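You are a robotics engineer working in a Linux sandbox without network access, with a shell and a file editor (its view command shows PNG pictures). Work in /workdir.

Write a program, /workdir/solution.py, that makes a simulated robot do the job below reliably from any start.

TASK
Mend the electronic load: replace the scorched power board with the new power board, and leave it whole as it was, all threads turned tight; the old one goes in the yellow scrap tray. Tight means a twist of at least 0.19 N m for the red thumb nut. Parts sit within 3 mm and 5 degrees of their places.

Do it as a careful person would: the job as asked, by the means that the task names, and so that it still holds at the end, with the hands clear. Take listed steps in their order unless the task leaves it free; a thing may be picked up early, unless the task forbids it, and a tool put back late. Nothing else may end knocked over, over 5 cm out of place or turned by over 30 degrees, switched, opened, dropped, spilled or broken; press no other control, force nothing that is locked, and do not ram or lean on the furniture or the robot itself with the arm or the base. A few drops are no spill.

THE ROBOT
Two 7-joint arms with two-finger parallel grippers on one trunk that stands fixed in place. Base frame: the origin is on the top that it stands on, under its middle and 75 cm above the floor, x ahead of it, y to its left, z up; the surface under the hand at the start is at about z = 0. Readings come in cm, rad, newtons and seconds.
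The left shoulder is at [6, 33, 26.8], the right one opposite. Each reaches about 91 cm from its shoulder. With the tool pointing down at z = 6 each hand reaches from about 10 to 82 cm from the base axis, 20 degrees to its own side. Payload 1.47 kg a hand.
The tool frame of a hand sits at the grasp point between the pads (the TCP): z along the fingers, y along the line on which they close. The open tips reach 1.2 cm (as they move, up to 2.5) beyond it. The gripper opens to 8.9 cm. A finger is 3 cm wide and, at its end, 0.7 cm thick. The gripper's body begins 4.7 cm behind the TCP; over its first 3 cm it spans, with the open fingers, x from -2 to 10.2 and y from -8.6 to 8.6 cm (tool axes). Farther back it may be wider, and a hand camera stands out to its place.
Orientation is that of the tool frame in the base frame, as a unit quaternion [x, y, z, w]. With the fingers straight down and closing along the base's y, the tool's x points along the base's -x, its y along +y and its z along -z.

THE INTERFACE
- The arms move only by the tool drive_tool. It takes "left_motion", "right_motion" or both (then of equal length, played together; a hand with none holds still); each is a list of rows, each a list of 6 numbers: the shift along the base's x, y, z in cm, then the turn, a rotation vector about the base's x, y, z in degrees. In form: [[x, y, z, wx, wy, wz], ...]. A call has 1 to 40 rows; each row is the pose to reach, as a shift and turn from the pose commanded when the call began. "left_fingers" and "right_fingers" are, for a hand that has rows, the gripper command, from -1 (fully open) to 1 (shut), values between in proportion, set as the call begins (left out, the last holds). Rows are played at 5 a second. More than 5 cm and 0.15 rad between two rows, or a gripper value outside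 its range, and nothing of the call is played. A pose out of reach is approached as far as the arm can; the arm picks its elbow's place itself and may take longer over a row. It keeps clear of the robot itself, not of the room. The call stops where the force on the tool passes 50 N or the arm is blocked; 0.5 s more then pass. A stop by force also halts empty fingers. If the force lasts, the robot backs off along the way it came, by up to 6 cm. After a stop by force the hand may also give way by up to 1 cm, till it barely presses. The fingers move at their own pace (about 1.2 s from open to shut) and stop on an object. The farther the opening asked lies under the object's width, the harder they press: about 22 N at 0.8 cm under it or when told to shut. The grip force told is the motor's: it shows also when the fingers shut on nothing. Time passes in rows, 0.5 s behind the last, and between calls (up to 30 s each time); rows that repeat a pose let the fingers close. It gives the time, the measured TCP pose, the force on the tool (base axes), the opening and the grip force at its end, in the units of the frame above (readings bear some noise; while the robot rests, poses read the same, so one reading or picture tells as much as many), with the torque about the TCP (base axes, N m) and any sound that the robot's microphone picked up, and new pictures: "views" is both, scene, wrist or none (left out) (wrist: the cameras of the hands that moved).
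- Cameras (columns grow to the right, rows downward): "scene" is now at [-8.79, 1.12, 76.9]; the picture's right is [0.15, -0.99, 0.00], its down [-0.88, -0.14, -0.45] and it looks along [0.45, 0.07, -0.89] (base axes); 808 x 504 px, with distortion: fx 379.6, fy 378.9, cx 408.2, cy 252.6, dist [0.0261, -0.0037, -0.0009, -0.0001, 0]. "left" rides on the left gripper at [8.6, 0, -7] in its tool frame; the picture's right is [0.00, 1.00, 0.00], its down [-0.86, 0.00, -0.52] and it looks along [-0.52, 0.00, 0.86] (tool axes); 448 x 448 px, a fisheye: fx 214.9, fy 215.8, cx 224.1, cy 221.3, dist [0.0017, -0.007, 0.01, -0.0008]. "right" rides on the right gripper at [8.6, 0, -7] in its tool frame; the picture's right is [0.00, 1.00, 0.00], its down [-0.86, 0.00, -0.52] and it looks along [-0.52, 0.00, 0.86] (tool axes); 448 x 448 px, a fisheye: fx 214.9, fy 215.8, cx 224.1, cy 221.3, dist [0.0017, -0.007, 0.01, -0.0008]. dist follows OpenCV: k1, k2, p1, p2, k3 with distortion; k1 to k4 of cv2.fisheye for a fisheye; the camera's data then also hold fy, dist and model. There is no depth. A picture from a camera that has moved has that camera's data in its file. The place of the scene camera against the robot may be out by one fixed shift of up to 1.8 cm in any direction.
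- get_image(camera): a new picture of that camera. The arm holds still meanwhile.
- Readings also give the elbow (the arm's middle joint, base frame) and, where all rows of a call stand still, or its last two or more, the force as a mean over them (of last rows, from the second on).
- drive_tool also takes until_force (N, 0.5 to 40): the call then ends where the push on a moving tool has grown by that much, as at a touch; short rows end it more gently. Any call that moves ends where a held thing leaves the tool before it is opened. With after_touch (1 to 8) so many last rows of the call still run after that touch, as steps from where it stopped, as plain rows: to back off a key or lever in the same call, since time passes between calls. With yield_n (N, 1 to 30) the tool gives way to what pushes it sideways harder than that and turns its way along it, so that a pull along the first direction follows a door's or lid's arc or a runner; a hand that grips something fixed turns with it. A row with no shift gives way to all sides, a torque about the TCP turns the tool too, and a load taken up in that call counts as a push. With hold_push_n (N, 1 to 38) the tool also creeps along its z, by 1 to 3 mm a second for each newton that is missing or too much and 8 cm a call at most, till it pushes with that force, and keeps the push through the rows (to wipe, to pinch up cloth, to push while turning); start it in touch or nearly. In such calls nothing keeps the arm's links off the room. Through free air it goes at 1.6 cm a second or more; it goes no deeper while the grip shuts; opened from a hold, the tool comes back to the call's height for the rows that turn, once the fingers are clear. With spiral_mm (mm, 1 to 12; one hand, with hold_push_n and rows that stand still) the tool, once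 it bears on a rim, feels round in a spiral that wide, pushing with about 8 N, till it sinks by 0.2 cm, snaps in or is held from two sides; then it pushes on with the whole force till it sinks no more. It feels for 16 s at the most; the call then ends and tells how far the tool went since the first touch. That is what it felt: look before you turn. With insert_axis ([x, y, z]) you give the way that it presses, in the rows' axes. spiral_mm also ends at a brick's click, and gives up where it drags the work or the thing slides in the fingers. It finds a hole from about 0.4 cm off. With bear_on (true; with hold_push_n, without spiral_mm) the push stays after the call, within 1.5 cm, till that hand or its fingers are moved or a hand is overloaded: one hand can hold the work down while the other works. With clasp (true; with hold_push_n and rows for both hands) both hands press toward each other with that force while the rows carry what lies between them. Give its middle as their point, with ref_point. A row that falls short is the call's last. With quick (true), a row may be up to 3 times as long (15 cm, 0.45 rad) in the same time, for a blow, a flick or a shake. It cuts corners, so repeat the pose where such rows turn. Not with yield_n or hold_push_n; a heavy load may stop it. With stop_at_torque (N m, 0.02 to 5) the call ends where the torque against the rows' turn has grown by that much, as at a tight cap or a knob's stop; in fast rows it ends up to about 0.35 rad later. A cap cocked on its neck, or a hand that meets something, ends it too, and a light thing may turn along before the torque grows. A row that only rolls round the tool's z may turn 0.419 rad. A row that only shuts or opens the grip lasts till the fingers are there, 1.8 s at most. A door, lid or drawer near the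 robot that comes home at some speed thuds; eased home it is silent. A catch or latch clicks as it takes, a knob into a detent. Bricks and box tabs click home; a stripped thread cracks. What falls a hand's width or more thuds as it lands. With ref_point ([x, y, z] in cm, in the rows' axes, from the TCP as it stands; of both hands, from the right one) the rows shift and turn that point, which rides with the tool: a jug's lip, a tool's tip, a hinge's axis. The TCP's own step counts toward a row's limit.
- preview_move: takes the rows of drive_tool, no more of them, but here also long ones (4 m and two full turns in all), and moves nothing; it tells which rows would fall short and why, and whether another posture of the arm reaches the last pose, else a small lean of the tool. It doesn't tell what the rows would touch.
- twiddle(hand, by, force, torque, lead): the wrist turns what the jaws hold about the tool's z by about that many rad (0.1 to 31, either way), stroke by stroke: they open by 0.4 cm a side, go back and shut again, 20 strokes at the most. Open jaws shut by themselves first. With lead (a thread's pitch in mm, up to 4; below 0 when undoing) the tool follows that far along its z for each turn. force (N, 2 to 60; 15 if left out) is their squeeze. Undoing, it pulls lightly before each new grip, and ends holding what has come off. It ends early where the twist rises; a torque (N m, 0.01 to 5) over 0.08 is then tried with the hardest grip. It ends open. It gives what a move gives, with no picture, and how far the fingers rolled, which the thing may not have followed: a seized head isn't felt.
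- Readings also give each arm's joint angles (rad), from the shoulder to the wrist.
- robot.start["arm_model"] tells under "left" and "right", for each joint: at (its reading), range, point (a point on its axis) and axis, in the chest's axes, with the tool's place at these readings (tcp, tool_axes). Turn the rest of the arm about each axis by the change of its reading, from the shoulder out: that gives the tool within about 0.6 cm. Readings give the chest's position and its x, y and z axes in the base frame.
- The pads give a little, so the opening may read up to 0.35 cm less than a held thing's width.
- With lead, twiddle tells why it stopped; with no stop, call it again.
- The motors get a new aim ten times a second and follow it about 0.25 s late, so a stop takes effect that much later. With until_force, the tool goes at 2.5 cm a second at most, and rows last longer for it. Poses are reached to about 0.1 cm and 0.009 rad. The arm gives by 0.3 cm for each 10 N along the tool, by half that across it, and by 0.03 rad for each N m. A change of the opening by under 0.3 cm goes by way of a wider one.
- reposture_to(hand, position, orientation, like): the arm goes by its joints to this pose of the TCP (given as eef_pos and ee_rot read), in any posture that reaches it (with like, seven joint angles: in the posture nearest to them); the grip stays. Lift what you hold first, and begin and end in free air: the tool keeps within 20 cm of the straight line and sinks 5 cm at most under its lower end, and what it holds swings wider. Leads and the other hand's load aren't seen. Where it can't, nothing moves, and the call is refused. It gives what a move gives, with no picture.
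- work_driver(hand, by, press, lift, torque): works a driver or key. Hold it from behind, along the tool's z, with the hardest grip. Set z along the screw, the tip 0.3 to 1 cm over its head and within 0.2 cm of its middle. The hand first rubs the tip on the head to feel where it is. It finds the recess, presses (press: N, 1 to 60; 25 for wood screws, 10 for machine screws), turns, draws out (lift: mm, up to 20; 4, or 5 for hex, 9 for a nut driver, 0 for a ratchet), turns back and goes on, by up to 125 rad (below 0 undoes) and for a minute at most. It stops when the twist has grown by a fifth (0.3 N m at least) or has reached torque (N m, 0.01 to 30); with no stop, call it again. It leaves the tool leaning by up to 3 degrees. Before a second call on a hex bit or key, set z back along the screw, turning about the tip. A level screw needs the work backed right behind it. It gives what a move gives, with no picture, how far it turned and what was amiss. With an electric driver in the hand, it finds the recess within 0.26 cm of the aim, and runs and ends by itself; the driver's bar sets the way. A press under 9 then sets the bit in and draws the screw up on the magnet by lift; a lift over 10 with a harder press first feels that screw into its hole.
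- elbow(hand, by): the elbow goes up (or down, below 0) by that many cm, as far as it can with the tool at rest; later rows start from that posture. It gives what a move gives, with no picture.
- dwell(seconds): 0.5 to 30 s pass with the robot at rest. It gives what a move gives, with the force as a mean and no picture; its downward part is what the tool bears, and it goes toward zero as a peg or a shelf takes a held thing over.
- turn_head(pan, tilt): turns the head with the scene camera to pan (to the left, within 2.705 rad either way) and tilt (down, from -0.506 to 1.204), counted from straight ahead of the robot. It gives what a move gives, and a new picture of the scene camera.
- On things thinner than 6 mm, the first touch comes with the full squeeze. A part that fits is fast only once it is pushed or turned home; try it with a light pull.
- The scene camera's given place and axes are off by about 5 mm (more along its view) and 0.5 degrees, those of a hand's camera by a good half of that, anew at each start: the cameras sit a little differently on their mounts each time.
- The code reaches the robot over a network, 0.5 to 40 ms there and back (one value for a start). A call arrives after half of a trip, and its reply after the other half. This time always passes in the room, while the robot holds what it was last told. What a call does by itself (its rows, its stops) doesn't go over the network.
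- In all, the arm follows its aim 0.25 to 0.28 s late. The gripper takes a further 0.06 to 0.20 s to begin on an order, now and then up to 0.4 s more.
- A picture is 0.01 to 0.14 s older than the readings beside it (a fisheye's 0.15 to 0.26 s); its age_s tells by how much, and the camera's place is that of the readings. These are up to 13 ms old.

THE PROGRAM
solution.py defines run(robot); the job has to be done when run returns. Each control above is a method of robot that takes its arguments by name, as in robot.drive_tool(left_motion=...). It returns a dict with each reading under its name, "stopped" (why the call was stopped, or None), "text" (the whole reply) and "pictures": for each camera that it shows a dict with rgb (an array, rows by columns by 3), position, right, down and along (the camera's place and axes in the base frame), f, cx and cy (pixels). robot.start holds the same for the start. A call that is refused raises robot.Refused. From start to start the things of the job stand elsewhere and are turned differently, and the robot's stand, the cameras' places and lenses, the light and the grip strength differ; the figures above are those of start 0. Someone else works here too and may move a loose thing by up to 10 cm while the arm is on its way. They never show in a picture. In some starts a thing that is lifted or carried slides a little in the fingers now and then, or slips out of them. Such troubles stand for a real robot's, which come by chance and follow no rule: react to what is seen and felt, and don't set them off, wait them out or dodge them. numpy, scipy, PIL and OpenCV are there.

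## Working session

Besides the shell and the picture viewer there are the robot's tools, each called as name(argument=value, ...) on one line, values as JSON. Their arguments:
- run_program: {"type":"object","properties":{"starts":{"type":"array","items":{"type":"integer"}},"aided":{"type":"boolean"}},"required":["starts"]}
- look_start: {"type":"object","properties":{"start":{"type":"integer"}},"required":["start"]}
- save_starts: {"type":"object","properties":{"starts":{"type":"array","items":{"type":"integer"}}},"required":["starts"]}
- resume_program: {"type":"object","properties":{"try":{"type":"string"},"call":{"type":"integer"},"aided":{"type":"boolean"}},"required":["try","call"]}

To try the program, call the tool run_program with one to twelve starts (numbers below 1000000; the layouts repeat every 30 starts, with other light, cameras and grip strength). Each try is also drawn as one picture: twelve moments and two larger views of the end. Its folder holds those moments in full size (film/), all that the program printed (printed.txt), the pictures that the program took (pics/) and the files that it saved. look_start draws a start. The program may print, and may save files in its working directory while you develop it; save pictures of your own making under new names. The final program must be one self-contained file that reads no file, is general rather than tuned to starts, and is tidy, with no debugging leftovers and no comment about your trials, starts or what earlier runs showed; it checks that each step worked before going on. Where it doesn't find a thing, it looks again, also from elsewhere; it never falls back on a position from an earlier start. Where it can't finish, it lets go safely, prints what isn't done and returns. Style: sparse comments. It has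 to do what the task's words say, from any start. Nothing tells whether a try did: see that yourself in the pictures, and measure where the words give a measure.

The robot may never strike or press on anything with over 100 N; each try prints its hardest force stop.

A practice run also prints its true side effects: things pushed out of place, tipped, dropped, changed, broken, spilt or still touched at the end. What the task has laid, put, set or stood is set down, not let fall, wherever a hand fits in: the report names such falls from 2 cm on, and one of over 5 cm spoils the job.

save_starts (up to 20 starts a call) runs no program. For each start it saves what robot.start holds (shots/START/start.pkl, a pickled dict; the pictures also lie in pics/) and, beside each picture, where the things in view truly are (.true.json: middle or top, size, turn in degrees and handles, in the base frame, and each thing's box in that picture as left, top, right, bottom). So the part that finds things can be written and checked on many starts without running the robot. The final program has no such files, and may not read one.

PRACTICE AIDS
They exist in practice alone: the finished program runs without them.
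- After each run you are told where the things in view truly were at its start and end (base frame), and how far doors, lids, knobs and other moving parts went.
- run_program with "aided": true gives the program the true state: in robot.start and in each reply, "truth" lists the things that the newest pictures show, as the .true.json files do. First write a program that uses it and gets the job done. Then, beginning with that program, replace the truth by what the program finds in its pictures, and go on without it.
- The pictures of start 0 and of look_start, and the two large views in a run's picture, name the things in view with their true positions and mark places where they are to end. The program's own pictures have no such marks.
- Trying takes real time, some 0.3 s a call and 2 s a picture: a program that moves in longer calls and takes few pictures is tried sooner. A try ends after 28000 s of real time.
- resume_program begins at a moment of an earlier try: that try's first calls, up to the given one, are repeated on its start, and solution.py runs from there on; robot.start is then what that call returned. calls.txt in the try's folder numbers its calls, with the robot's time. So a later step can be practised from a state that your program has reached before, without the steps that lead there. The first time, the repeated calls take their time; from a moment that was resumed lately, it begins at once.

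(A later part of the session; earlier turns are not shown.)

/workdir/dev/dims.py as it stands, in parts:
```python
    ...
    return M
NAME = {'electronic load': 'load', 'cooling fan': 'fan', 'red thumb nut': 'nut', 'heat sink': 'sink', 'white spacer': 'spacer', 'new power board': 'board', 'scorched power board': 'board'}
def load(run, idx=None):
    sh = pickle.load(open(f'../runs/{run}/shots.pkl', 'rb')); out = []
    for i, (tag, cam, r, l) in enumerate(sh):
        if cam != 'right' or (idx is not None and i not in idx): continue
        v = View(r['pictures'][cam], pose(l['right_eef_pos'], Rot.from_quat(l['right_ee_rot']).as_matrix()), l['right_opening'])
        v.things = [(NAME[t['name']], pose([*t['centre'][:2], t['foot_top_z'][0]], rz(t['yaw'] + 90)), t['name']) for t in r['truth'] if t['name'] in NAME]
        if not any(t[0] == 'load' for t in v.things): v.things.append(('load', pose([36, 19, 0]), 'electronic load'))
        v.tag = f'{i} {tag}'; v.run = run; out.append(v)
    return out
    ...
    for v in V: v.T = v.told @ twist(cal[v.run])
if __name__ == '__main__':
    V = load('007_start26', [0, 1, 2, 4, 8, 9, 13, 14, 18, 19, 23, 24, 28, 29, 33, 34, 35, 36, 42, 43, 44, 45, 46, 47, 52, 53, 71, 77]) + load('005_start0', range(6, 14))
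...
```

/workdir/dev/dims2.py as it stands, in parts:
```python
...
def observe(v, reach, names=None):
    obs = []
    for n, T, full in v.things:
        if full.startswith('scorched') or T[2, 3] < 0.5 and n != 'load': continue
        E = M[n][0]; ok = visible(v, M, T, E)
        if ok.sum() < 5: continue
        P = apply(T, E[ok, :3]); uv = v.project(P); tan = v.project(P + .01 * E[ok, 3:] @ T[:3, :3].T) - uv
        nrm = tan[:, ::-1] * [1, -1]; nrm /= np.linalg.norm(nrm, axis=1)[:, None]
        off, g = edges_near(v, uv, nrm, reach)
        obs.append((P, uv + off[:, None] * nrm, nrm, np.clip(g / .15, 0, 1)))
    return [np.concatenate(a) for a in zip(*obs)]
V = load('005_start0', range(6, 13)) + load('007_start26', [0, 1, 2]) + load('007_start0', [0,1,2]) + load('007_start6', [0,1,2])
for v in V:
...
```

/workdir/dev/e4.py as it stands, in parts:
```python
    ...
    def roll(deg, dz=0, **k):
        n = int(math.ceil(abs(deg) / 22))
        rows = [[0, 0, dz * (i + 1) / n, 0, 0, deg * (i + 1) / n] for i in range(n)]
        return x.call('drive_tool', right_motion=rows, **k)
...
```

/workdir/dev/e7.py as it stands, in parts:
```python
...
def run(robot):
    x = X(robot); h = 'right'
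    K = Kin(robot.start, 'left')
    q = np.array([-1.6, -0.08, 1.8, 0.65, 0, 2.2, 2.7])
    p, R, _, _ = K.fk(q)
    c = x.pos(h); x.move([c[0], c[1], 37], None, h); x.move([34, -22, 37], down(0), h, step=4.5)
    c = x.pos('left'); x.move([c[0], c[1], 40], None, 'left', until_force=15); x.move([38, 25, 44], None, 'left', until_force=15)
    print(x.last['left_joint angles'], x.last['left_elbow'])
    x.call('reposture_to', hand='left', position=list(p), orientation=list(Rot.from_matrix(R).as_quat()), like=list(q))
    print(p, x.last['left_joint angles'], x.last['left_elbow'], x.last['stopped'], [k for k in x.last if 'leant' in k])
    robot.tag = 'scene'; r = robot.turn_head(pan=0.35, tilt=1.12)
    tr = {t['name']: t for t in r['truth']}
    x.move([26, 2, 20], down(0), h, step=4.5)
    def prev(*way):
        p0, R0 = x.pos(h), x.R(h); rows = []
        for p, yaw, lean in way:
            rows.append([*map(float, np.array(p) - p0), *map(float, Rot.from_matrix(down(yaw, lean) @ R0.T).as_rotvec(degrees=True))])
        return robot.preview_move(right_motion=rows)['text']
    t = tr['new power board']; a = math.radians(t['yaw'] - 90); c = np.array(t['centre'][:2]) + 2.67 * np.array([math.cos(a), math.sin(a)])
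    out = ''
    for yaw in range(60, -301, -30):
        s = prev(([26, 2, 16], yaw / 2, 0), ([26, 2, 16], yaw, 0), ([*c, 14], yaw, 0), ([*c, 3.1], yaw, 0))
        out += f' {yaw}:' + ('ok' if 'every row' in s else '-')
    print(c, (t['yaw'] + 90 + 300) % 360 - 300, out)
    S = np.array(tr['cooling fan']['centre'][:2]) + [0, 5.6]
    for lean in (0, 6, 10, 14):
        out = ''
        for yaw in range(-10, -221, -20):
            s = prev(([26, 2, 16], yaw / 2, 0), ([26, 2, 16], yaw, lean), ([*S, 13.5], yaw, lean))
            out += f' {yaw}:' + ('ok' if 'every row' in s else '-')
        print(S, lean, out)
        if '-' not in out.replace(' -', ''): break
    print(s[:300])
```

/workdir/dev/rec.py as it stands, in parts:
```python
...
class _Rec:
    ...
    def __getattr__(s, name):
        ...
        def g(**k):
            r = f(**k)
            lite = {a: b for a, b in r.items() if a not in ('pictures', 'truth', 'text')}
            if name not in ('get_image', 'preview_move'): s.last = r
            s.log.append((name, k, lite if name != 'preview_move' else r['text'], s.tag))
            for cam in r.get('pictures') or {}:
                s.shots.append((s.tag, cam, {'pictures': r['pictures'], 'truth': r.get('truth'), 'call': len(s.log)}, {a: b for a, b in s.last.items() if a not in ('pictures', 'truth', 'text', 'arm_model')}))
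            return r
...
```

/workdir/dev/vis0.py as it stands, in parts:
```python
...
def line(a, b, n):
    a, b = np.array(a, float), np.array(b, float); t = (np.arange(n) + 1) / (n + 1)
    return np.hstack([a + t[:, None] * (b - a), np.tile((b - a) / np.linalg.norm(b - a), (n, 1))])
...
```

View /workdir/v/a.png

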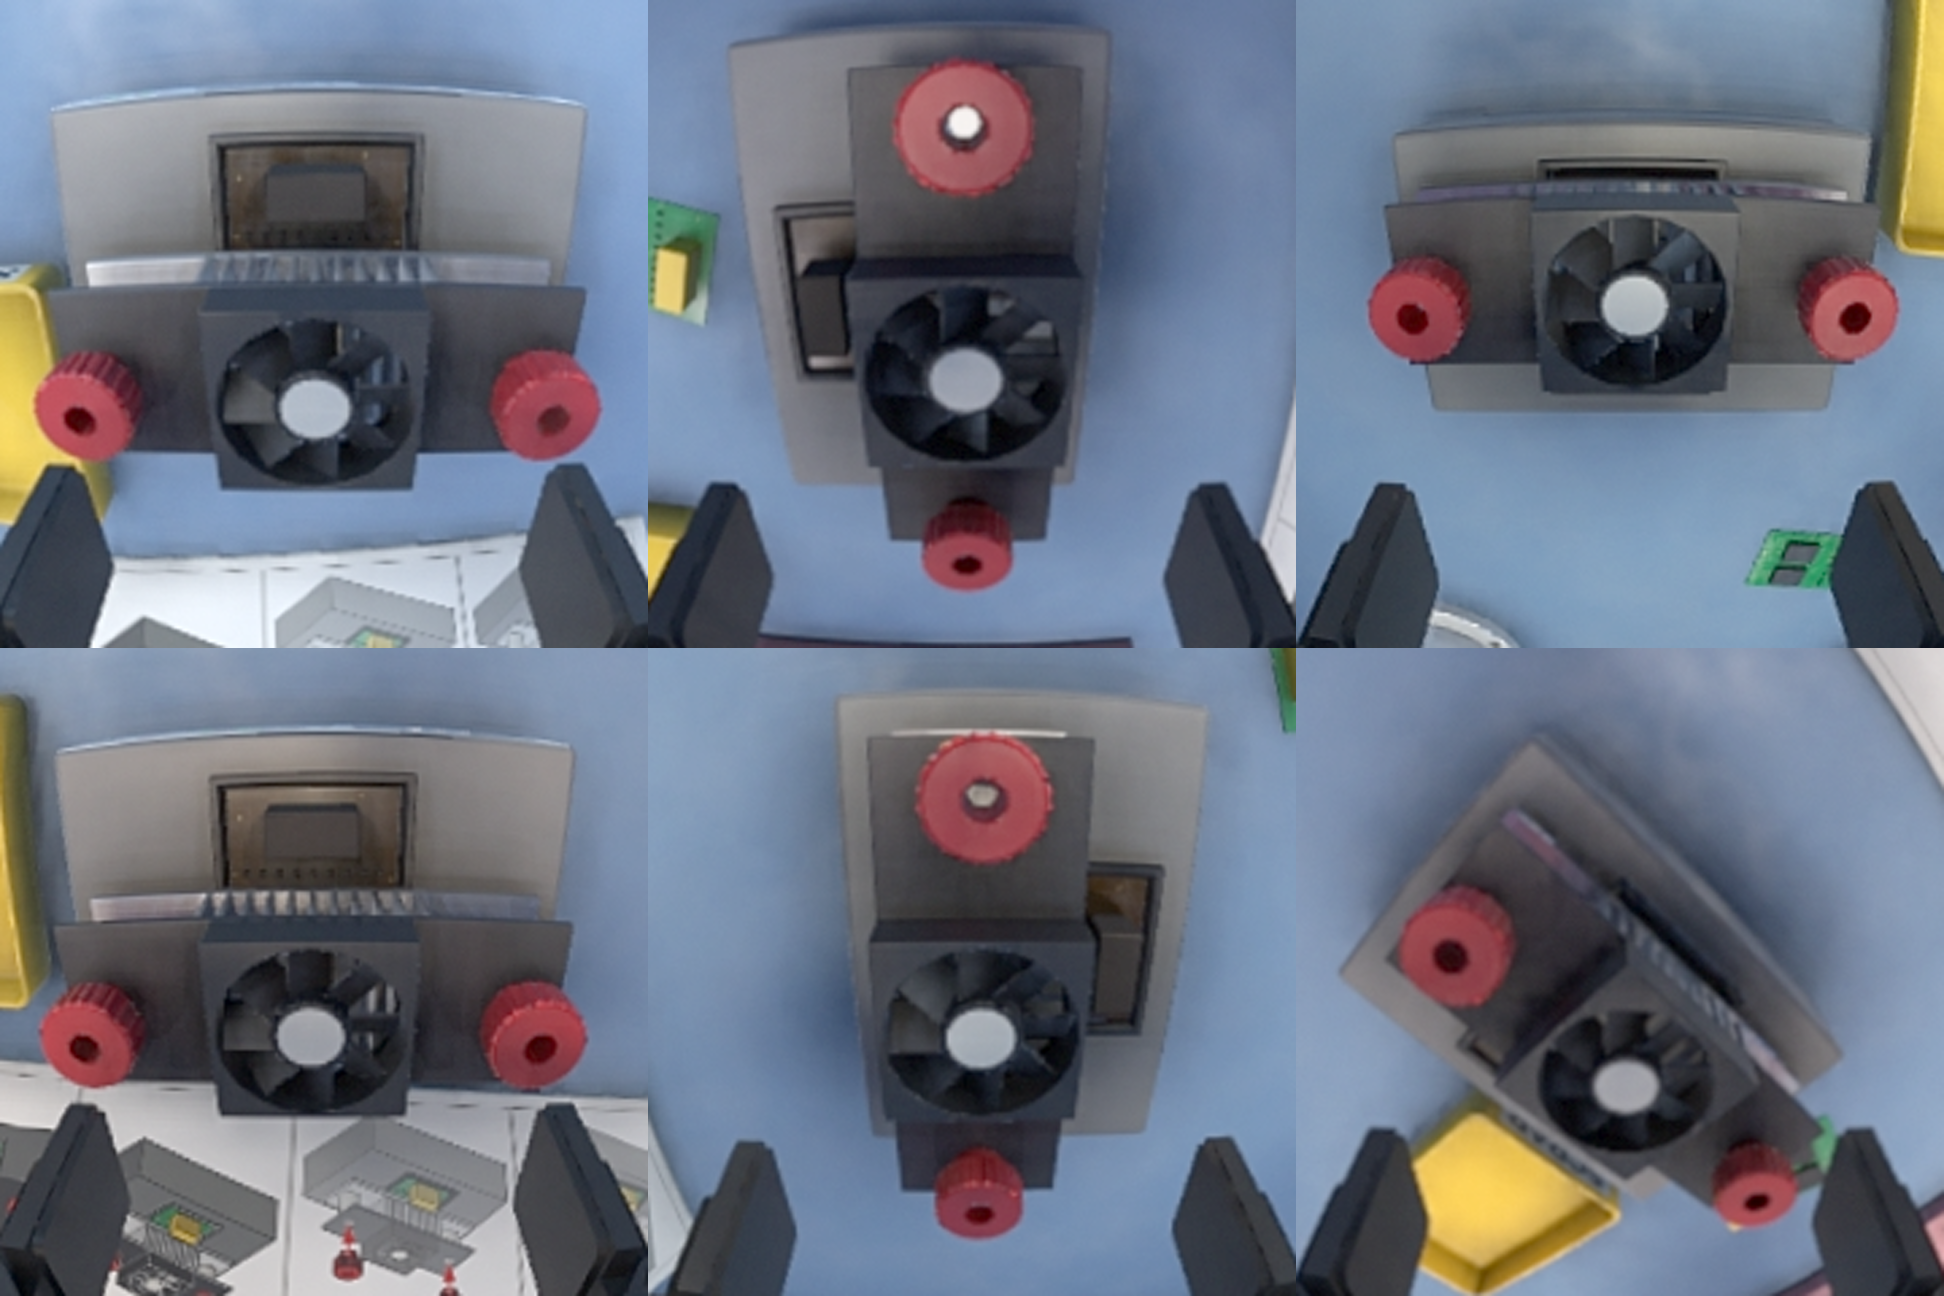

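```bash
cd /workdir; cat > src/a_geometry.py <<'E'
"""Mend the electronic load with the right arm. Lengths are in cm, angles in degrees."""
import itertools
import math

import cv2
import numpy as np
from scipy import ndimage
from scipy.optimize import least_squares
from scipy.spatial.transform import Rotation

inv, norm = np.linalg.inv, np.linalg.norm
UP = np.array([0.0, 0.0, 1.0])


# ---------------------------------------------------------------- geometry

def turn(axis, degrees):
    return Rotation.from_euler(axis, degrees, degrees=True).as_matrix()


def pose(place=(0, 0, 0), axes=None):
    T = np.eye(4)
    T[:3, 3] = place
    if axes is not None:
        T[:3, :3] = axes
    return T


def flat(x, y, z=0.0, yaw=0.0):
    return pose((x, y, z), turn('z', yaw))


def twist(v):
    return pose(v[:3], Rotation.from_rotvec(v[3:6]).as_matrix())


def apply(T, points):
    return np.asarray(points, float) @ T[:3, :3].T + T[:3, 3]


def heading(v):
    return math.degrees(math.atan2(v[1], v[0]))


def wrap(degrees, period=360):
    return (degrees + period / 2) % period - period / 2


def tilt(T):
    return math.degrees(math.acos(np.clip(T[2, 2], -1, 1)))


def box(x0, x1, y0, y1):
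    return np.array([[x0, y0], [x1, y0], [x1, y1], [x0, y1]], float)


def disc(radius, x=0.0, y=0.0, sides=20):
    a = np.arange(sides) * 2 * np.pi / sides
    return np.c_[np.cos(a), np.sin(a)] * radius / math.cos(math.pi / sides) ** 0.5 + [x, y]


class Prism:
    """An upright convex prism. With z0 == z1 it is a mark on a surface that faces up (or down)."""

    def __init__(self, outline, z0, z1, colour=None, outlined=True, facing=1):
        self.outline, self.z0, self.z1 = outline, z0, z1
        self.colour, self.outlined, self.facing = colour, outlined, facing
        self.sides = np.roll(outline, -1, 0) - outline
        self.normals = np.c_[self.sides[:, 1], -self.sides[:, 0], np.zeros(len(outline))]
        self.normals /= norm(self.normals, axis=1)[:, None]
        self.planes = np.vstack([self.normals, UP, -UP])
        self.offsets = np.r_[(self.normals[:, :2] * outline).sum(1), z1, -z0]

    def edges(self, spacing):
        """Rows of point, tangent and the normals of the two faces that meet there."""
        rows = []
        mark = self.z0 == self.z1
        for a, side, n, before in zip(self.outline, self.sides, self.normals, np.roll(self.normals, 1, 0)):
            count = max(1, round(norm(side) / spacing))
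            for t in (np.arange(count) + 0.5) / count:
                for z, face in [(self.z1, UP * self.facing)] if mark else [(self.z1, UP), (self.z0, -UP)]:
                    rows.append([*(a + t * side), z, *side / norm(side), 0, *n, *face])
            count = round((self.z1 - self.z0) / spacing)
            rows += [[*a, self.z0 + (i + 0.5) / count * (self.z1 - self.z0), *UP, *n, *before] for i in range(count)]
        return np.array(rows)

    def hides(self, points, eye, slack=0.04):
        gap = self.offsets - slack - points @ self.planes.T
        rate = (eye - points) @ self.planes.T
        t = gap / np.where(np.abs(rate) < 1e-9, 1e-9, rate)
        enter = np.where(rate <= -1e-9, t, 0).max(1)
        leave = np.where(rate > -1e-9, t, 1).min(1)
        return leave > np.maximum(enter, 0)
E
cat > dev/v1.py <<'E'
import pickle, glob, sys
exec(open('/workdir/src/a_geometry.py').read())
np.set_printoptions(precision=3, suppress=True, linewidth=170)
OPP = np.array([[1/3, 1/3, 1/3], [1.2, -1.2, 0], [0.7, 0.7, -1.4]], np.float32)
TONES = {'red': (0, 1, 0), 'white': (1, 0, 0), 'black': (-1, 0, 0), 'yellow': (0, 0, 1)}
class Shape:
    def __init__(s, prisms, spacing):
        s.prisms = prisms; s.solids = [p for p in prisms if p.z1 > p.z0]
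        E = [(p, i, p.edges(spacing)) for i, p in enumerate(prisms) if p.outlined]
        s.E = np.vstack([e for _, _, e in E])
        s.mark = np.concatenate([[p.z0 == p.z1] * len(e) for p, _, e in E])
        s.tone = np.vstack([[TONES.get(p.colour, (0, 0, 0))] * len(e) for p, _, e in E]).astype(float)
        s.which = np.concatenate([[i] * len(e) for _, i, e in E])
def tip(w): return 2.53 - 1.28 * (w / 8.87) ** 2.9
def hand(w):
    e, h = tip(w), w / 2; out = [Prism(box(-3, 4.2, -7, 7), -14, -4.6)]
    for x, y0, y1, z0, z1 in ((1.6, h - .08, h + .9, e - 6, e + .1), (1.6, h + .5, h + 1.5, e - 6, e - 1.2), (1.7, h + .2, h + 2.6, e - 6, e - 3.3), (1.7, 1, 8.8, -6, e - 4.8)):
        out += [Prism(box(-x, x, y0, y1), z0, z1), Prism(box(-x, x, -y1, -y0), z0, z1)]
    return out
class View:
    def __init__(s, pic, tool=None, opening=None):
        s.rgb = pic['rgb']; s.k = np.array(pic['dist'], float); s.fish = pic['model'] == 'fisheye'
        s.f = np.array([pic['f'], pic['fy']]); s.c = np.array([pic['cx'], pic['cy']])
        R = Rotation.from_matrix(np.array([pic['right'], pic['down'], pic['along']]).T).as_matrix()
        s.told = pose(pic['position'], R); s.T = s.told.copy(); s.tool = tool; s.opening = opening
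        s.img = cv2.GaussianBlur(s.rgb.astype(np.float32) @ OPP.T, (0, 0), 0.6)
        s.blockers = [(hand(opening), tool)] if tool is not None else []
    def project(s, P, T=None):
        T = s.T if T is None else T
        Q = (P - T[:3, 3]) @ T[:3, :3]
        r = np.hypot(Q[..., 0], Q[..., 1]) + 1e-12
        th = np.arctan2(r, Q[..., 2]); t2 = th * th; k = s.k
        d = th * (1 + t2 * (k[0] + t2 * (k[1] + t2 * (k[2] + t2 * k[3]))))
        return Q[..., :2] * (d / r)[..., None] * s.f + s.c
    def outline(s, shape, T, others):
        E = shape.E; eye = s.T[:3, 3]; to = apply(inv(T), eye) - E[:, :3]
        a, b = (to * E[:, 6:9]).sum(1), (to * E[:, 9:]).sum(1)
        idx = np.flatnonzero(np.where(shape.mark, b > 0, a * b < 0))
        P = apply(T, E[idx, :3]); uv = s.project(P)
        ok = (norm(uv - s.c, axis=1) < 225) & (uv.min(1) > 6) & (uv.max(1) < 441)
        for solids, To in [(shape.solids, T)] + others + s.blockers:
            Ti = inv(To); Pl, el = apply(Ti, P), apply(Ti, eye)
            for p in solids: ok &= ~p.hides(Pl, el)
        idx, P, uv = idx[ok], P[ok], uv[ok]
        tan = s.project(P + .01 * E[idx, 3:6] @ T[:3, :3].T) - uv
        n = tan[:, ::-1] * [1, -1]; n /= norm(n, axis=1)[:, None] + 1e-12
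        out = s.project(P + .01 * (E[idx, 6:9] + E[idx, 9:] * ~shape.mark[idx, None]) @ T[:3, :3].T) - uv
        return idx, uv, n * np.sign((n * out).sum(1))[:, None]
    def edges(s, uv, n, tone, reach):
        t = np.arange(-reach - 1, reach + 1.01, 0.5); tan = n[:, ::-1] * [1, -1]; prof = 0
        for o in (-1, 0, 1):
            G = (uv[:, None] + o * tan[:, None] + t[None, :, None] * n[:, None]).astype(np.float32)
            prof = prof + cv2.remap(s.img, G[..., 0], G[..., 1], cv2.INTER_CUBIC) / 3
        d = prof[:, :-2] - prof[:, 2:]
        g = np.where(tone.any(1)[:, None], np.maximum((d * tone[:, None]).sum(2), 0), norm(d, axis=2)); t = t[1:-1]
        peak = (g[:, 1:-1] >= g[:, :-2]) & (g[:, 1:-1] > g[:, 2:])
        sc = np.where(peak, np.sqrt(g[:, 1:-1]) * np.exp(-0.5 * (t[1:-1] / (0.6 * reach)) ** 2), 0)
        j = sc.argmax(1) + 1; i = np.arange(len(uv))
        a, b, c = g[i, j - 1], g[i, j], g[i, j + 1]
        ok = sc.max(1) > 0
        return np.where(ok, t[j] + 0.25 * (a - c) / np.minimum(a - 2 * b + c, -1e-9), 0), np.where(ok, b, 0)
D0 = dict(bx=5.5, by=8.0, bz=4.6, fox=4.25, foy=2.9, fix=3.95, fiy=2.62, fz=5.0, sr=0.3, sz=9.2,
  px=2.5, py=6.8, pz=0.3, hx=2.5, hz=1.8, hub=0.83, hubz=1.78, fring=2.3, fhole=0.38,
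  nr=1.28, nz0=0.82, nz1=2.0, nh=0.38, nb=0.8,
  kx=2.3, ky=6.8, kz=0.5, kf=3.1, khole=0.42, kfx=2.3,
  cr=0.9, ch=0.39,
  qz=0.16, c0=-3.32, c1=-2.02, cy=1.3, cz=1.86, m0=0.4, m1=2.45, my0=0.3, my1=1.9, mz=0.6, qx=3.8, qy=2.5)
def prisms(d):
    g = type('D', (), d); M = {}
    M['load'] = [Prism(box(-g.bx, g.bx, -g.by, g.by), 0, g.bz, 'grey'), Prism(box(-g.fox, g.fox, -g.foy, g.foy), 4.6, g.fz, 'black')] + [Prism(disc(g.sr, 1.4, y, 12), 5.2, g.sz) for y in (-5.6, 5.6)]
    M['fan'] = [Prism(box(-g.px, g.px, -g.py, g.py), 0, g.pz, 'grey'), Prism(box(-g.hx, g.hx, -g.hx, g.hx), 0, g.hz, 'dark'), Prism(disc(g.hub), g.hubz, g.hubz, 'white'), Prism(disc(g.fring, sides=28), g.hz, g.hz, 'black')] + [Prism(disc(g.fhole, 0, y, 10), .28, .28) for y in (-5.6, 5.6)]
    M['nut'] = [Prism(disc(g.nr, sides=28), g.nz0, g.nz1, 'red'), Prism(disc(g.nb), 0, .85, 'red'), Prism(disc(g.nh, sides=10), 2, 2)]
    M['sink'] = [Prism(box(-g.kx, g.kx, -g.ky, g.ky), 0, g.kz, 'metal'), Prism(box(-g.kfx, g.kfx, -g.kf, g.kf), 0.5, 2.6, 'metal')] + [Prism(disc(g.khole, 0, y, 10), g.kz, g.kz) for y in (-5.6, 5.6)]
    M['spacer'] = [Prism(disc(g.cr, sides=24), 0, 2.4), Prism(disc(g.cr, sides=24), 2.4, 2.4, 'white'), Prism(disc(g.ch, sides=12), 2.4, 2.4, 'black')]
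    M['board'] = [Prism(box(-g.qx, g.qx, -g.qy, g.qy), 0, g.qz, 'green'), Prism(box(g.c0, g.c1, -g.cy, g.cy), .16, g.cz, 'yellow'), Prism(box(g.m0, g.m1, g.my0, g.my1), .16, g.mz, 'dark'), Prism(box(g.m0, g.m1, -g.my1, -g.my0), .16, g.mz, 'dark')]
    return M
SP = dict(load=.7, fan=.5, nut=.35, sink=.5, spacer=.3, board=.4)
def shapes(d): return {k: Shape(v, SP[k]) for k, v in prisms(d).items()}
NAME = {'electronic load': 'load', 'cooling fan': 'fan', 'red thumb nut': 'nut', 'heat sink': 'sink', 'white spacer': 'spacer', 'new power board': 'board', 'scorched power board': 'board'}
def load(run, idx=None):
    sh = pickle.load(open(f'/workdir/runs/{run}/shots.pkl', 'rb')); out = []
    for i, (tag, cam, r, l) in enumerate(sh):
        if cam != 'right' or (idx is not None and i not in idx): continue
        v = View(r['pictures'][cam], pose(l['right_eef_pos'], Rotation.from_quat(l['right_ee_rot']).as_matrix()), l['right_opening'])
        v.things = [(NAME[t['name']], flat(*t['centre'][:2], t['foot_top_z'][0], t['yaw'] + 90), t['name']) for t in r['truth'] if t['name'] in NAME]
        if not any(t[0] == 'load' for t in v.things):
            f = [t for t in v.things if t[0] == 'fan' and t[1][2, 3] > 8]
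            v.things.append(('load', f[0][1] @ flat(-1.4, 0, -8.1) if f and run[:3] == '008' else pose([36, 19, 0]), 'electronic load'))
        v.tag = f'{i} {tag}'; v.run = run; out.append(v)
    return out
def draw(v, M, sc=4, crop=(75, 110, 375, 380), res=True):
    im = (255 * (v.rgb[..., ::-1] / 255.) ** .7).astype(np.uint8)
    im = cv2.resize(im, None, fx=sc, fy=sc, interpolation=cv2.INTER_CUBIC)
    for n, T, _ in v.things:
        idx, uv, nr = v.outline(M[n], T, [(M[a].solids, b) for a, b, _ in v.things if b is not T])
        if not len(idx): continue
        off, g = v.edges(uv, nr, M[n].tone[idx], 2)
        for u, o, gg, k in zip(uv, off, g, nr):
            p = lambda a: tuple(np.round((a + .5) * sc - .5).astype(int))
            if gg > 4: cv2.line(im, p(u), p(u + 4 * o * k), (0, 0, 255), 1)
            cv2.circle(im, p(u), 1, (0, 255, 0) if gg > 4 else (255, 0, 255), -1)
    return im[crop[1] * sc:crop[3] * sc, crop[0] * sc:crop[2] * sc]
def joint(V, d, free, cal, reaches):
    from scipy.sparse import lil_matrix
    runs = sorted({v.run for v in V}); keys = list(free)
    for reach in reaches:
        M = shapes(d); obs = []; dE = {}
        for k in keys:
            M2 = shapes({**d, k: d[k] + 1e-4})
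            for n in M:
                if M2[n].E.shape == M[n].E.shape: dE.setdefault(n, []).append((M2[n].E[:, :3] - M[n].E[:, :3]) / 1e-4)
                else: dE.setdefault(n, []).append(M[n].E[:, :3] * 0)
        pk = sorted({(v.run, n, *np.round(T[:3, 3], 2)) for v in V for n, T, _ in v.things if T[2, 3] < .1 and n != 'load'})
        nx = len(keys) + 6 * len(runs) + 3 * len(pk); A = []; B = []; W = []
        for v in V:
            v.T = v.told @ twist(cal[v.run])
            for n, T, full in v.things:
                if full.startswith('scorched') or norm(T[:3, 3] - v.T[:3, 3]) > 27: continue
                k = (v.run, n, *np.round(T[:3, 3], 2)); T0 = T
                if k in pk: T = T @ flat(*cal.get(k, np.zeros(3))[:2], 0, cal.get(k, np.zeros(3))[2])
                idx, uv, nr = v.outline(M[n], T, [(M[a].solids, b) for a, b, _ in v.things if b is not T0])
                if len(idx) < 5: continue
                off, g = v.edges(uv, nr, M[n].tone[idx], reach); Pl = M[n].E[idx, :3]; P = apply(T, Pl)
                J = np.zeros((len(idx), nx)); f = lambda P, C=None: ((v.project(P, C) - uv) * nr).sum(1) / 1e-4
                for j in range(len(keys)): J[:, j] = f(apply(T, Pl + 1e-4 * dE[n][j][idx]))
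                for j in range(6): J[:, len(keys) + 6 * runs.index(v.run) + j] = f(P, v.told @ twist(cal[v.run] + 1e-4 * np.eye(6)[j]))
                if k in pk:
                    for j, e in enumerate((flat(1e-4, 0), flat(0, 1e-4), flat(0, 0, 0, 1e-4))): J[:, len(keys) + 6 * len(runs) + 3 * pk.index(k) + j] = f(apply(T @ e, Pl))
                A.append(J); B.append(off); W.append(np.clip(g / 12, 0, 1) ** 2); obs.append((n, M[n].which[idx]))
        A, B, W = np.vstack(A), np.concatenate(B), np.concatenate(W); x = np.zeros(nx)
        for _ in range(8):
            w = W / (1 + ((A @ x - B) / (0.25 * reach ** .7)) ** 2)
            x = np.linalg.solve(A.T @ (A * w[:, None]) + np.eye(nx) * 2, A.T @ (w * B))
        for k, a in zip(keys, x): d[k] += a
        for i, u in enumerate(runs): cal[u] = cal[u] + x[len(keys) + 6 * i:][:6]
        for i, k in enumerate(pk): cal[k] = cal.get(k, np.zeros(3)) + x[len(keys) + 6 * len(runs) + 3 * i:][:3]
        r = A @ x - B; print(reach, 'med', np.median(np.abs(r[W > .5])))
    lab = np.concatenate([[f'{n}{i}' for i in w] for n, w in obs])
    for l in sorted(set(lab)): m = lab == l; print(l, m.sum(), 'strong %.2f' % (W[m] > .5).mean(), 'med %.2f bias %.2f' % (np.median(np.abs(r[m & (W > .5)])), np.median(r[m & (W > .5)])), end=' | ')
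    for v in V: v.T = v.told @ twist(cal[v.run])
if __name__ == '__main__':
    V = load('007_start26', [0, 1, 2, 4, 8, 9, 13, 14, 18, 19, 23, 24, 28, 29, 33, 34, 35, 36, 42, 43, 44, 45, 46, 47, 52, 53, 71, 77])
    for s in (30, 67, 103, 137, 173, 207, 226, 255, 298, 303, 344, 381): V += load(f'008_start{s}', [2, 3, 4, 5, 6, 7, 8, 9, 11])
    cal = {v.run: np.zeros(6) for v in V}; d = dict(D0)
    joint(V, d, [], cal, [12, 12, 8, 8, 6, 4, 3]); print()
    joint(V, d, list(d), cal, [3, 2, 2]); print()
    print({k: round(float(a), 3) for k, a in d.items()})
    for k, a in cal.items():
        if isinstance(k, str): print(k, a[:3], np.degrees(a[3:]))
    pickle.dump((d, cal), open('/workdir/dev/dims.pkl', 'wb'))
    M = shapes(d)
    pick = [v for v in V if v.tag.split()[0] in ('0', '14', '23', '29', '44', '47') and v.run.startswith('007')]
    ims = [draw(v, M, 3, (110, 120, 340, 320)) for v in pick]
    cv2.imwrite('/workdir/v/a.png', np.vstack([np.hstack(ims[i:i + 3]) for i in (0, 3)]))
E
time python3 dev/v1.py
```

```text
12 med 0.8301205300232546
12 med 0.6853269527804369
8 med 0.6226914707398867
8 med 0.6199639974507254
6 med 0.5947843520247975
4 med 0.5629452561860486
3 med 0.5471508166563824
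board0 1403 strong 1.00 med 0.20 bias 0.08 | board1 718 strong 0.81 med 0.46 bias 0.42 | board2 460 strong 0.97 med 0.25 bias 0.04 | board3 430 strong 0.97 med 0.22 bias 0.03 | fan0 6265 strong 0.84 med 0.48 bias 0.11 | fan1 4946 strong 0.59 med 0.56 bias 0.08 | fan2 2381 strong 1.00 med 0.45 bias 0.06 | fan3 3327 strong 0.68 med 0.53 bias -0.35 | fan4 138 strong 0.96 med 0.68 bias -0.20 | fan5 126 strong 0.88 med 0.57 bias -0.12 | load0 6453 strong 0.83 med 0.84 bias 0.80 | load1 1835 strong 0.88 med 0.68 bias -0.27 | load2 187 strong 0.89 med 0.90 bias -0.61 | load3 192 strong 0.79 med 0.90 bias -0.65 | nut0 7989 strong 0.94 med 0.56 bias 0.35 | nut1 969 strong 0.67 med 0.74 bias 0.71 | nut2 2384 strong 1.00 med 0.55 bias -0.27 | sink0 3610 strong 0.93 med 0.55 bias 0.20 | sink1 2136 strong 0.84 med 0.85 bias -0.35 | sink2 116 strong 1.00 med 0.34 bias -0.21 | sink3 135 strong 0.99 med 0.45 bias -0.43 | spacer0 644 strong 0.91 med 0.38 bias 0.04 | spacer1 334 strong 0.96 med 0.37 bias -0.17 | spacer2 160 strong 0.96 med 0.35 bias -0.29 | 
3 med 0.4630431500848475
2 med 0.44161877370960995
2 med 0.4365844424655603
board0 1582 strong 0.99 med 0.19 bias 0.05 | board1 790 strong 0.80 med 0.40 bias 0.19 | board2 514 strong 0.97 med 0.19 bias 0.02 | board3 489 strong 0.97 med 0.20 bias -0.01 | fan0 6295 strong 0.83 med 0.44 bias -0.01 | fan1 4947 strong 0.56 med 0.51 bias 0.01 | fan2 2381 strong 1.00 med 0.44 bias -0.02 | fan3 3327 strong 0.66 med 0.45 bias -0.00 | fan4 137 strong 0.95 med 0.44 bias -0.06 | fan5 122 strong 0.85 med 0.46 bias 0.36 | load0 6267 strong 0.84 med 0.45 bias 0.00 | load1 1868 strong 0.86 med 0.47 bias 0.03 | load2 189 strong 0.85 med 0.64 bias -0.06 | load3 192 strong 0.75 med 0.80 bias 0.16 | nut0 8000 strong 0.93 med 0.47 bias 0.00 | nut1 939 strong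 0.69 med 0.47 bias 0.06 | nut2 2383 strong 1.00 med 0.42 bias 0.03 | sink0 3499 strong 0.92 med 0.49 bias 0.01 | sink1 2208 strong 0.80 med 0.65 bias 0.02 | sink2 118 strong 1.00 med 0.30 bias 0.08 | sink3 135 strong 0.99 med 0.24 bias -0.01 | spacer0 642 strong 0.90 med 0.28 bias 0.06 | spacer1 329 strong 0.96 med 0.24 bias -0.12 | spacer2 156 strong 0.96 med 0.17 bias 0.01 | 
{'bx': 5.387, 'by': 7.891, 'bz': 4.533, 'fox': 4.235, 'foy': 2.942, 'fix': 3.95, 'fiy': 2.62, 'fz': 5.057, 'sr': 0.382, 'sz': 9.148, 'px': 2.469, 'py': 6.776, 'pz': 0.279, 'hx': 2.48, 'hz': 1.774, 'hub': 0.82, 'hubz': 1.756, 'fring': 2.317, 'fhole': 0.461, 'nr': 1.254, 'nz0': 0.826, 'nz1': 1.93, 'nh': 0.406, 'nb': 0.748, 'kx': 2.259, 'ky': 6.775, 'kz': 0.489, 'kf': 3.053, 'khole': 0.462, 'kfx': 2.374, 'cr': 0.901, 'ch': 0.419, 'qz': 0.109, 'c0': -3.278, 'c1': -2.068, 'cy': 1.3, 'cz': 1.857, 'm0': 0.358, 'm1': 2.442, 'my0': 0.315, 'my1': 1.883, 'mz': 0.545, 'qx': 3.787, 'qy': 2.5}
007_start26 [-0.176 -0.139  0.218] [-0.155 -0.13  -0.059]
008_start30 [0.259 0.482 0.349] [-0.366 -0.08  -0.007]
008_start67 [ 0.236 -0.2   -0.082] [-0.379 -0.305  0.168]
008_start103 [-0.258 -0.116 -0.095] [-0.041 -0.099 -0.175]
008_start137 [-0.084  0.08   0.209] [-0.207 -0.19   0.339]
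008_start173 [ 0.185  0.438 -0.537] [-0.524 -0.198 -0.029]
008_start207 [ 0.228 -0.254 -0.492] [-0.218  0.363 -0.208]
008_start226 [-0.378 -0.465 -0.632] [-0.371  0.51   0.052]
008_start255 [0.013 0.232 0.067] [-0.644 -0.012  0.203]
008_start298 [-0.179 -0.114  0.214] [-0.446  0.268 -0.001]
008_start303 [0.085 0.079 0.719] [-0.144  0.199 -0.124]
008_start344 [-0.017 -0.093 -0.459] [-0.069  0.154  0.008]
008_start381 [-0.076 -0.123 -0.149] [-0.535  0.03   0.052]
real	0m59.733s
user	1m5.374s
sys	0m2.962s
```

View /workdir/v/a.png

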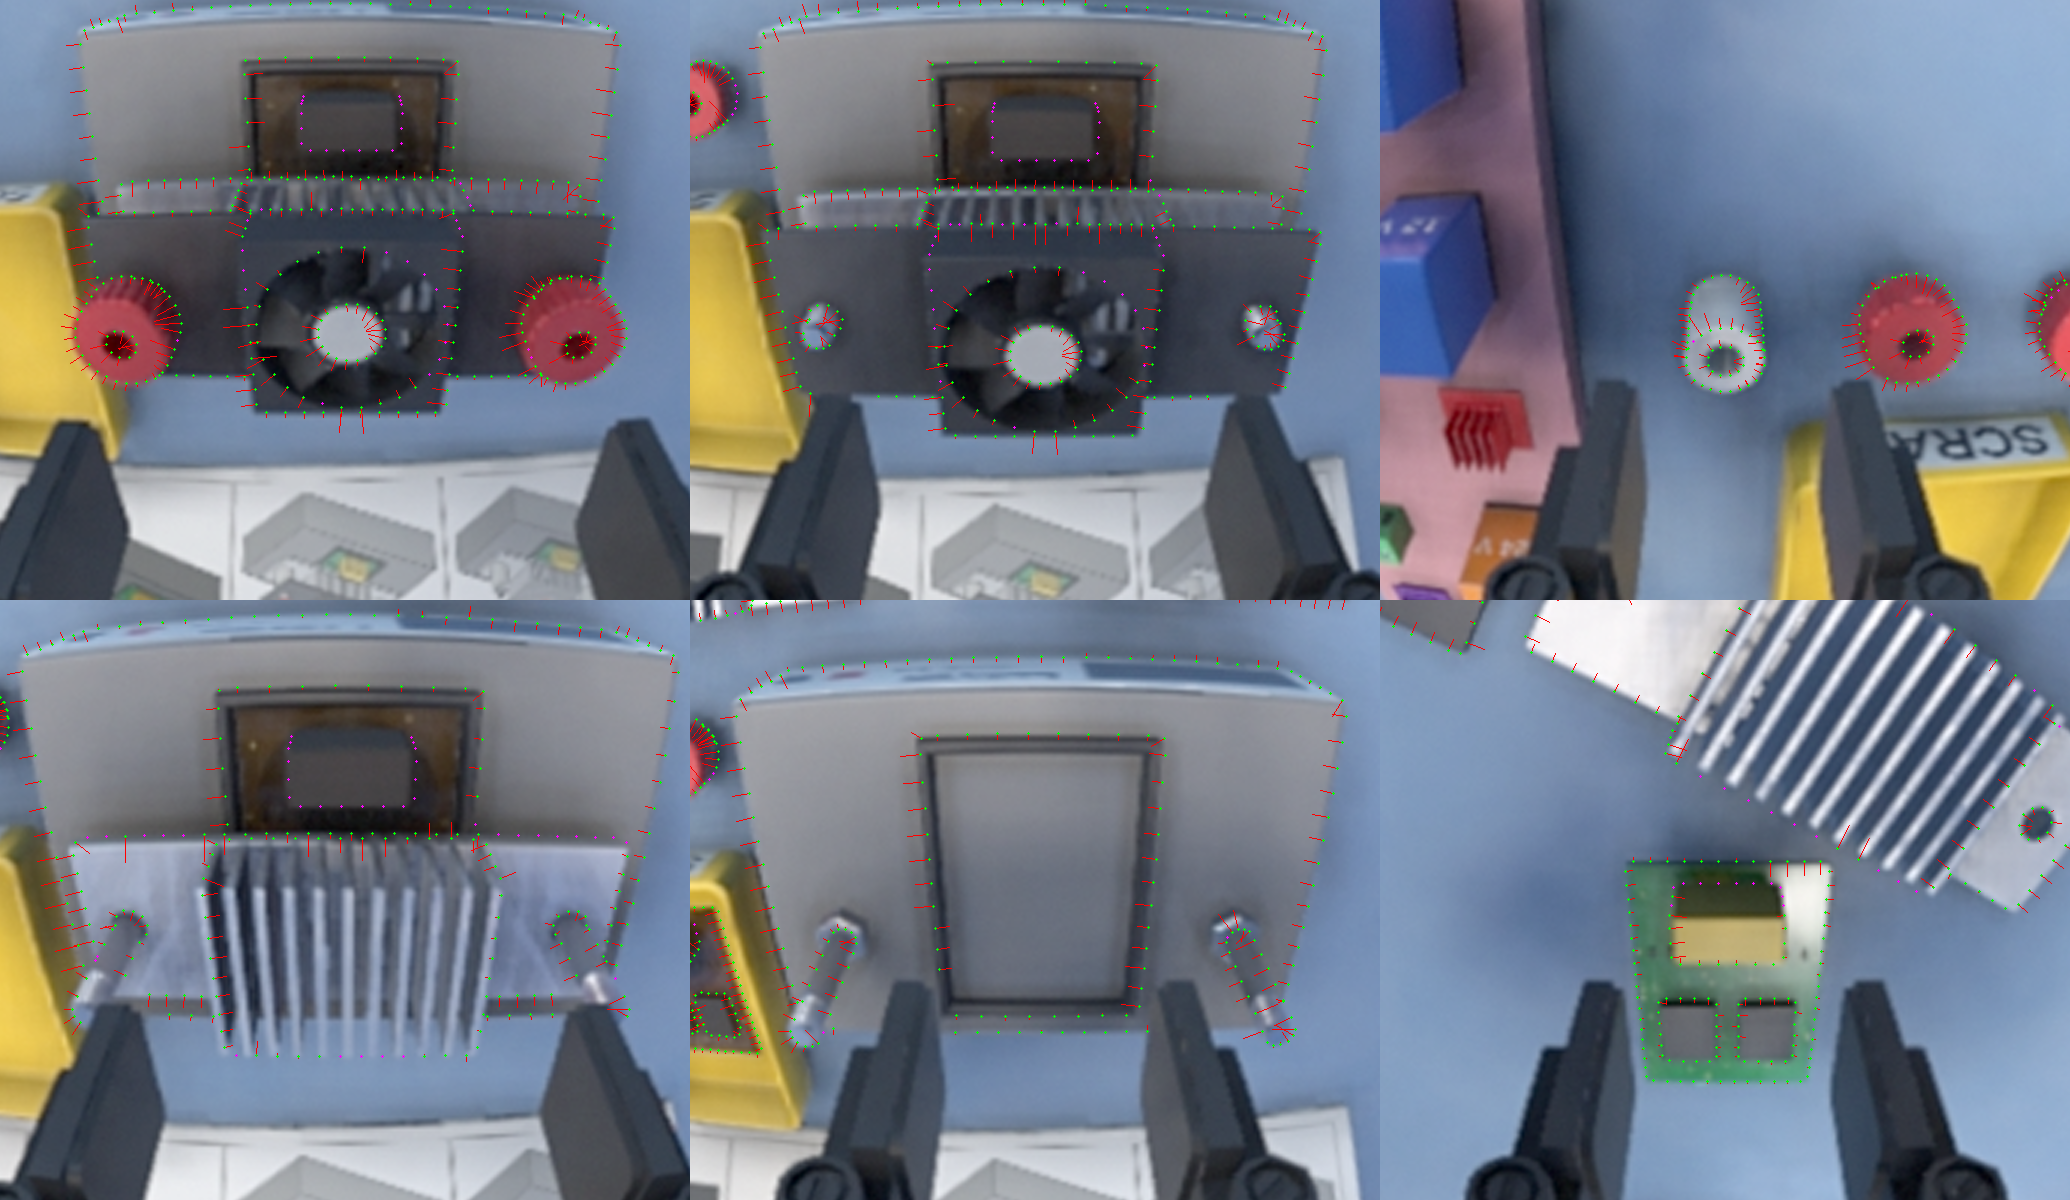

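```bash
cd /workdir; cat > dev/v2.py <<'E'
from v1 import *
d, cal = pickle.load(open('/workdir/dev/dims.pkl', 'rb')); M = shapes(d)
def shift(v, names=('fan', 'nut', 'load')):
    x = np.zeros(4)
    for reach in (4, 2, 2):
        A = []; B = []; W = []
        for n, T0, full in v.things:
            if n not in names or (T0[2, 3] < .1 and n != 'load'): continue
            c = [t for a, t, _ in v.things if a == 'load'][0] @ flat(1.4, 0)
            mv = lambda x: c @ flat(*x) @ inv(c) @ T0
            T = mv(x)
            idx, uv, nr = v.outline(M[n], T, [(M[a].solids, b) for a, b, _ in v.things if b is not T0])
            if len(idx) < 5: continue
            off, g = v.edges(uv, nr, M[n].tone[idx], reach)
            A.append(np.array([((v.project(apply(mv(x + 1e-4 * e), M[n].E[idx, :3])) - uv) * nr).sum(1) / 1e-4 for e in np.eye(4)]).T); B.append(off); W.append(np.clip(g / 12, 0, 1) ** 2)
        A, B, W = np.vstack(A), np.concatenate(B), np.concatenate(W); y = np.zeros(4)
        for _ in range(8):
            w = W / (1 + ((A @ y - B) / (0.25 * reach ** .7)) ** 2); y = np.linalg.solve(A.T @ (A * w[:, None]), A.T @ (w * B))
        x += y
    return x, np.median(np.abs(A @ y - B)[W > .5])
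np.set_printoptions(precision=1, linewidth=200)
for s in (30, 103, 207, 303, 344, 381, 137, 173, 298):
    V = load(f'008_start{s}', range(1, 10)); o = []
    for v in V:
        v.T = v.told @ twist(cal[v.run]); x, m = shift(v); o.append('[%4.1f %4.1f %4.1f %4.1f|%.2f]' % (*(x[:3] * 10), x[3], m))
    print(s, ' '.join(o))
v = V[1]; print(inv(v.tool) @ v.told); v = V[4]; print((inv(v.tool) @ v.told)[:3, 3] * 10)
E
cd dev; python3 v2.py
```

```text
30 [-0.5 -0.6 -0.3  0.2|0.17] [-0.3 -0.3  0.3 -0.1|0.21] [-0.3 -0.3 -0.1  0.0|0.21] [-0.4 -0.6 -0.3  0.1|0.15] [-0.6 -0.9 -0.2  0.1|0.22] [-0.3 -0.3 -0.1  0.1|0.15] [-0.3 -0.6 -0.5 -0.0|0.16] [-0.5 -0.5 -0.1  0.1|0.17] [-0.7 -0.5 -0.6  0.0|0.20]
103 [-1.2 -0.1 -0.3  0.1|0.17] [-0.5 -0.0 -0.2  0.1|0.21] [-0.7 -0.2 -0.1  0.0|0.29] [-1.0 -0.5 -0.2  0.2|0.17] [-1.1 -0.2  0.3  0.1|0.22] [-0.6 -0.3  0.0  0.1|0.20] [-0.6 -0.5 -0.4  0.1|0.17] [-0.5 -0.3 -0.2 -0.1|0.19] [-0.5 -0.2 -0.2  0.2|0.20]
207 [-0.8 -0.3 -0.8  0.2|0.25] [-0.5  0.3 -0.1 -0.1|0.25] [-0.7  0.5 -0.1  0.0|0.24] [-0.4  0.2  0.3  0.0|0.19] [-0.4  0.2  0.2  0.1|0.26] [-0.8  0.1 -0.2 -0.0|0.30] [-0.6  0.2  0.1 -0.1|0.32] [-0.5 -0.0 -0.8 -0.1|0.31] [-0.3  0.3 -0.2  0.0|0.28]
303 [-0.4 -0.3  0.1 -0.0|0.17] [-0.5 -0.1  0.1 -0.0|0.20] [-0.4 -0.2 -0.0  0.1|0.22] [-0.4 -0.1  0.0  0.1|0.21] [-0.5 -0.2  0.1  0.0|0.23] [-0.7 -0.3 -0.2 -0.0|0.14] [-0.5 -0.4 -0.2 -0.1|0.18] [-0.7  0.2 -0.1 -0.0|0.18] [-0.4 -0.0  0.0 -0.1|0.20]
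344 [ 0.2  0.0  0.1 -0.1|0.23] [-0.5  0.4 -0.1  0.0|0.17] [-0.4  0.3  0.0 -0.0|0.25] [-0.5  0.0  0.1  0.0|0.15] [-0.4  0.2  0.0  0.0|0.20] [-0.4  0.4  0.3 -0.2|0.22] [-0.4  0.1  0.1 -0.2|0.21] [-0.2 -0.0 -0.6 -0.2|0.28] [-1.1 -0.0 -0.2  0.0|0.20]
381 [ 0.0  0.8 -0.3  0.1|0.22] [ 0.4  0.6  0.6 -0.0|0.18] [ 0.4  0.5  0.0  0.1|0.20] [ 0.4  0.5  0.3  0.1|0.15] [ 0.3  0.1  0.6  0.1|0.17] [ 0.1  0.4  0.1  0.1|0.17] [ 0.3  0.5  0.4 -0.1|0.16] [ 0.1  0.4 -0.4 -0.0|0.25] [ 0.1  0.9  0.4  0.0|0.16]
137 [-0.1  0.3  0.7 -0.2|0.16] [ 0.9 -0.1  0.4 -0.4|0.19] [ 0.5  0.3  0.3 -0.3|0.24] [ 0.8 -0.0  0.4 -0.2|0.23] [ 0.6 -0.1  0.0 -0.3|0.19] [ 0.9  0.0  0.1 -0.4|0.14] [ 0.7  0.3  0.4 -0.3|0.16] [ 0.3 -0.3  0.4 -0.4|0.17] [ 0.6  0.0  0.0 -0.3|0.18]
173 [ 1.0 -0.5  0.8  0.1|0.18] [ 0.3 -0.3 -0.1 -0.0|0.19] [ 0.7  0.0  0.2 -0.0|0.26] [ 0.4 -0.3  0.1  0.2|0.18] [ 0.5 -0.6  0.5  0.0|0.23] [ 1.0 -0.2  0.2  0.0|0.17] [ 0.9 -0.5  0.1  0.1|0.17] [ 0.6 -0.3  0.4 -0.1|0.21] [ 0.2 -0.4  0.2  0.1|0.18]
298 [ 0.1  0.5 -0.4 -0.1|0.15] [-0.2 -0.2  0.1 -0.2|0.19] [-0.5 -0.4  0.1  0.1|0.27] [-0.3 -0.4 -0.3 -0.0|0.20] [-0.4 -0.6  0.2  0.1|0.18] [-0.4 -0.5  0.6  0.0|0.14] [-0.4 -0.3 -0.2 -0.1|0.21] [-0.4 -0.6 -0.4 -0.0|0.20] [-0.5 -0.2 -0.1  0.0|0.18]
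[[ 0.  -0.9 -0.5  8.7]
 [ 1.   0.  -0.   0. ]
 [ 0.  -0.5  0.9 -7.1]
 [ 0.   0.   0.   1. ]]
[ 86.1   0.7 -71. ]
```

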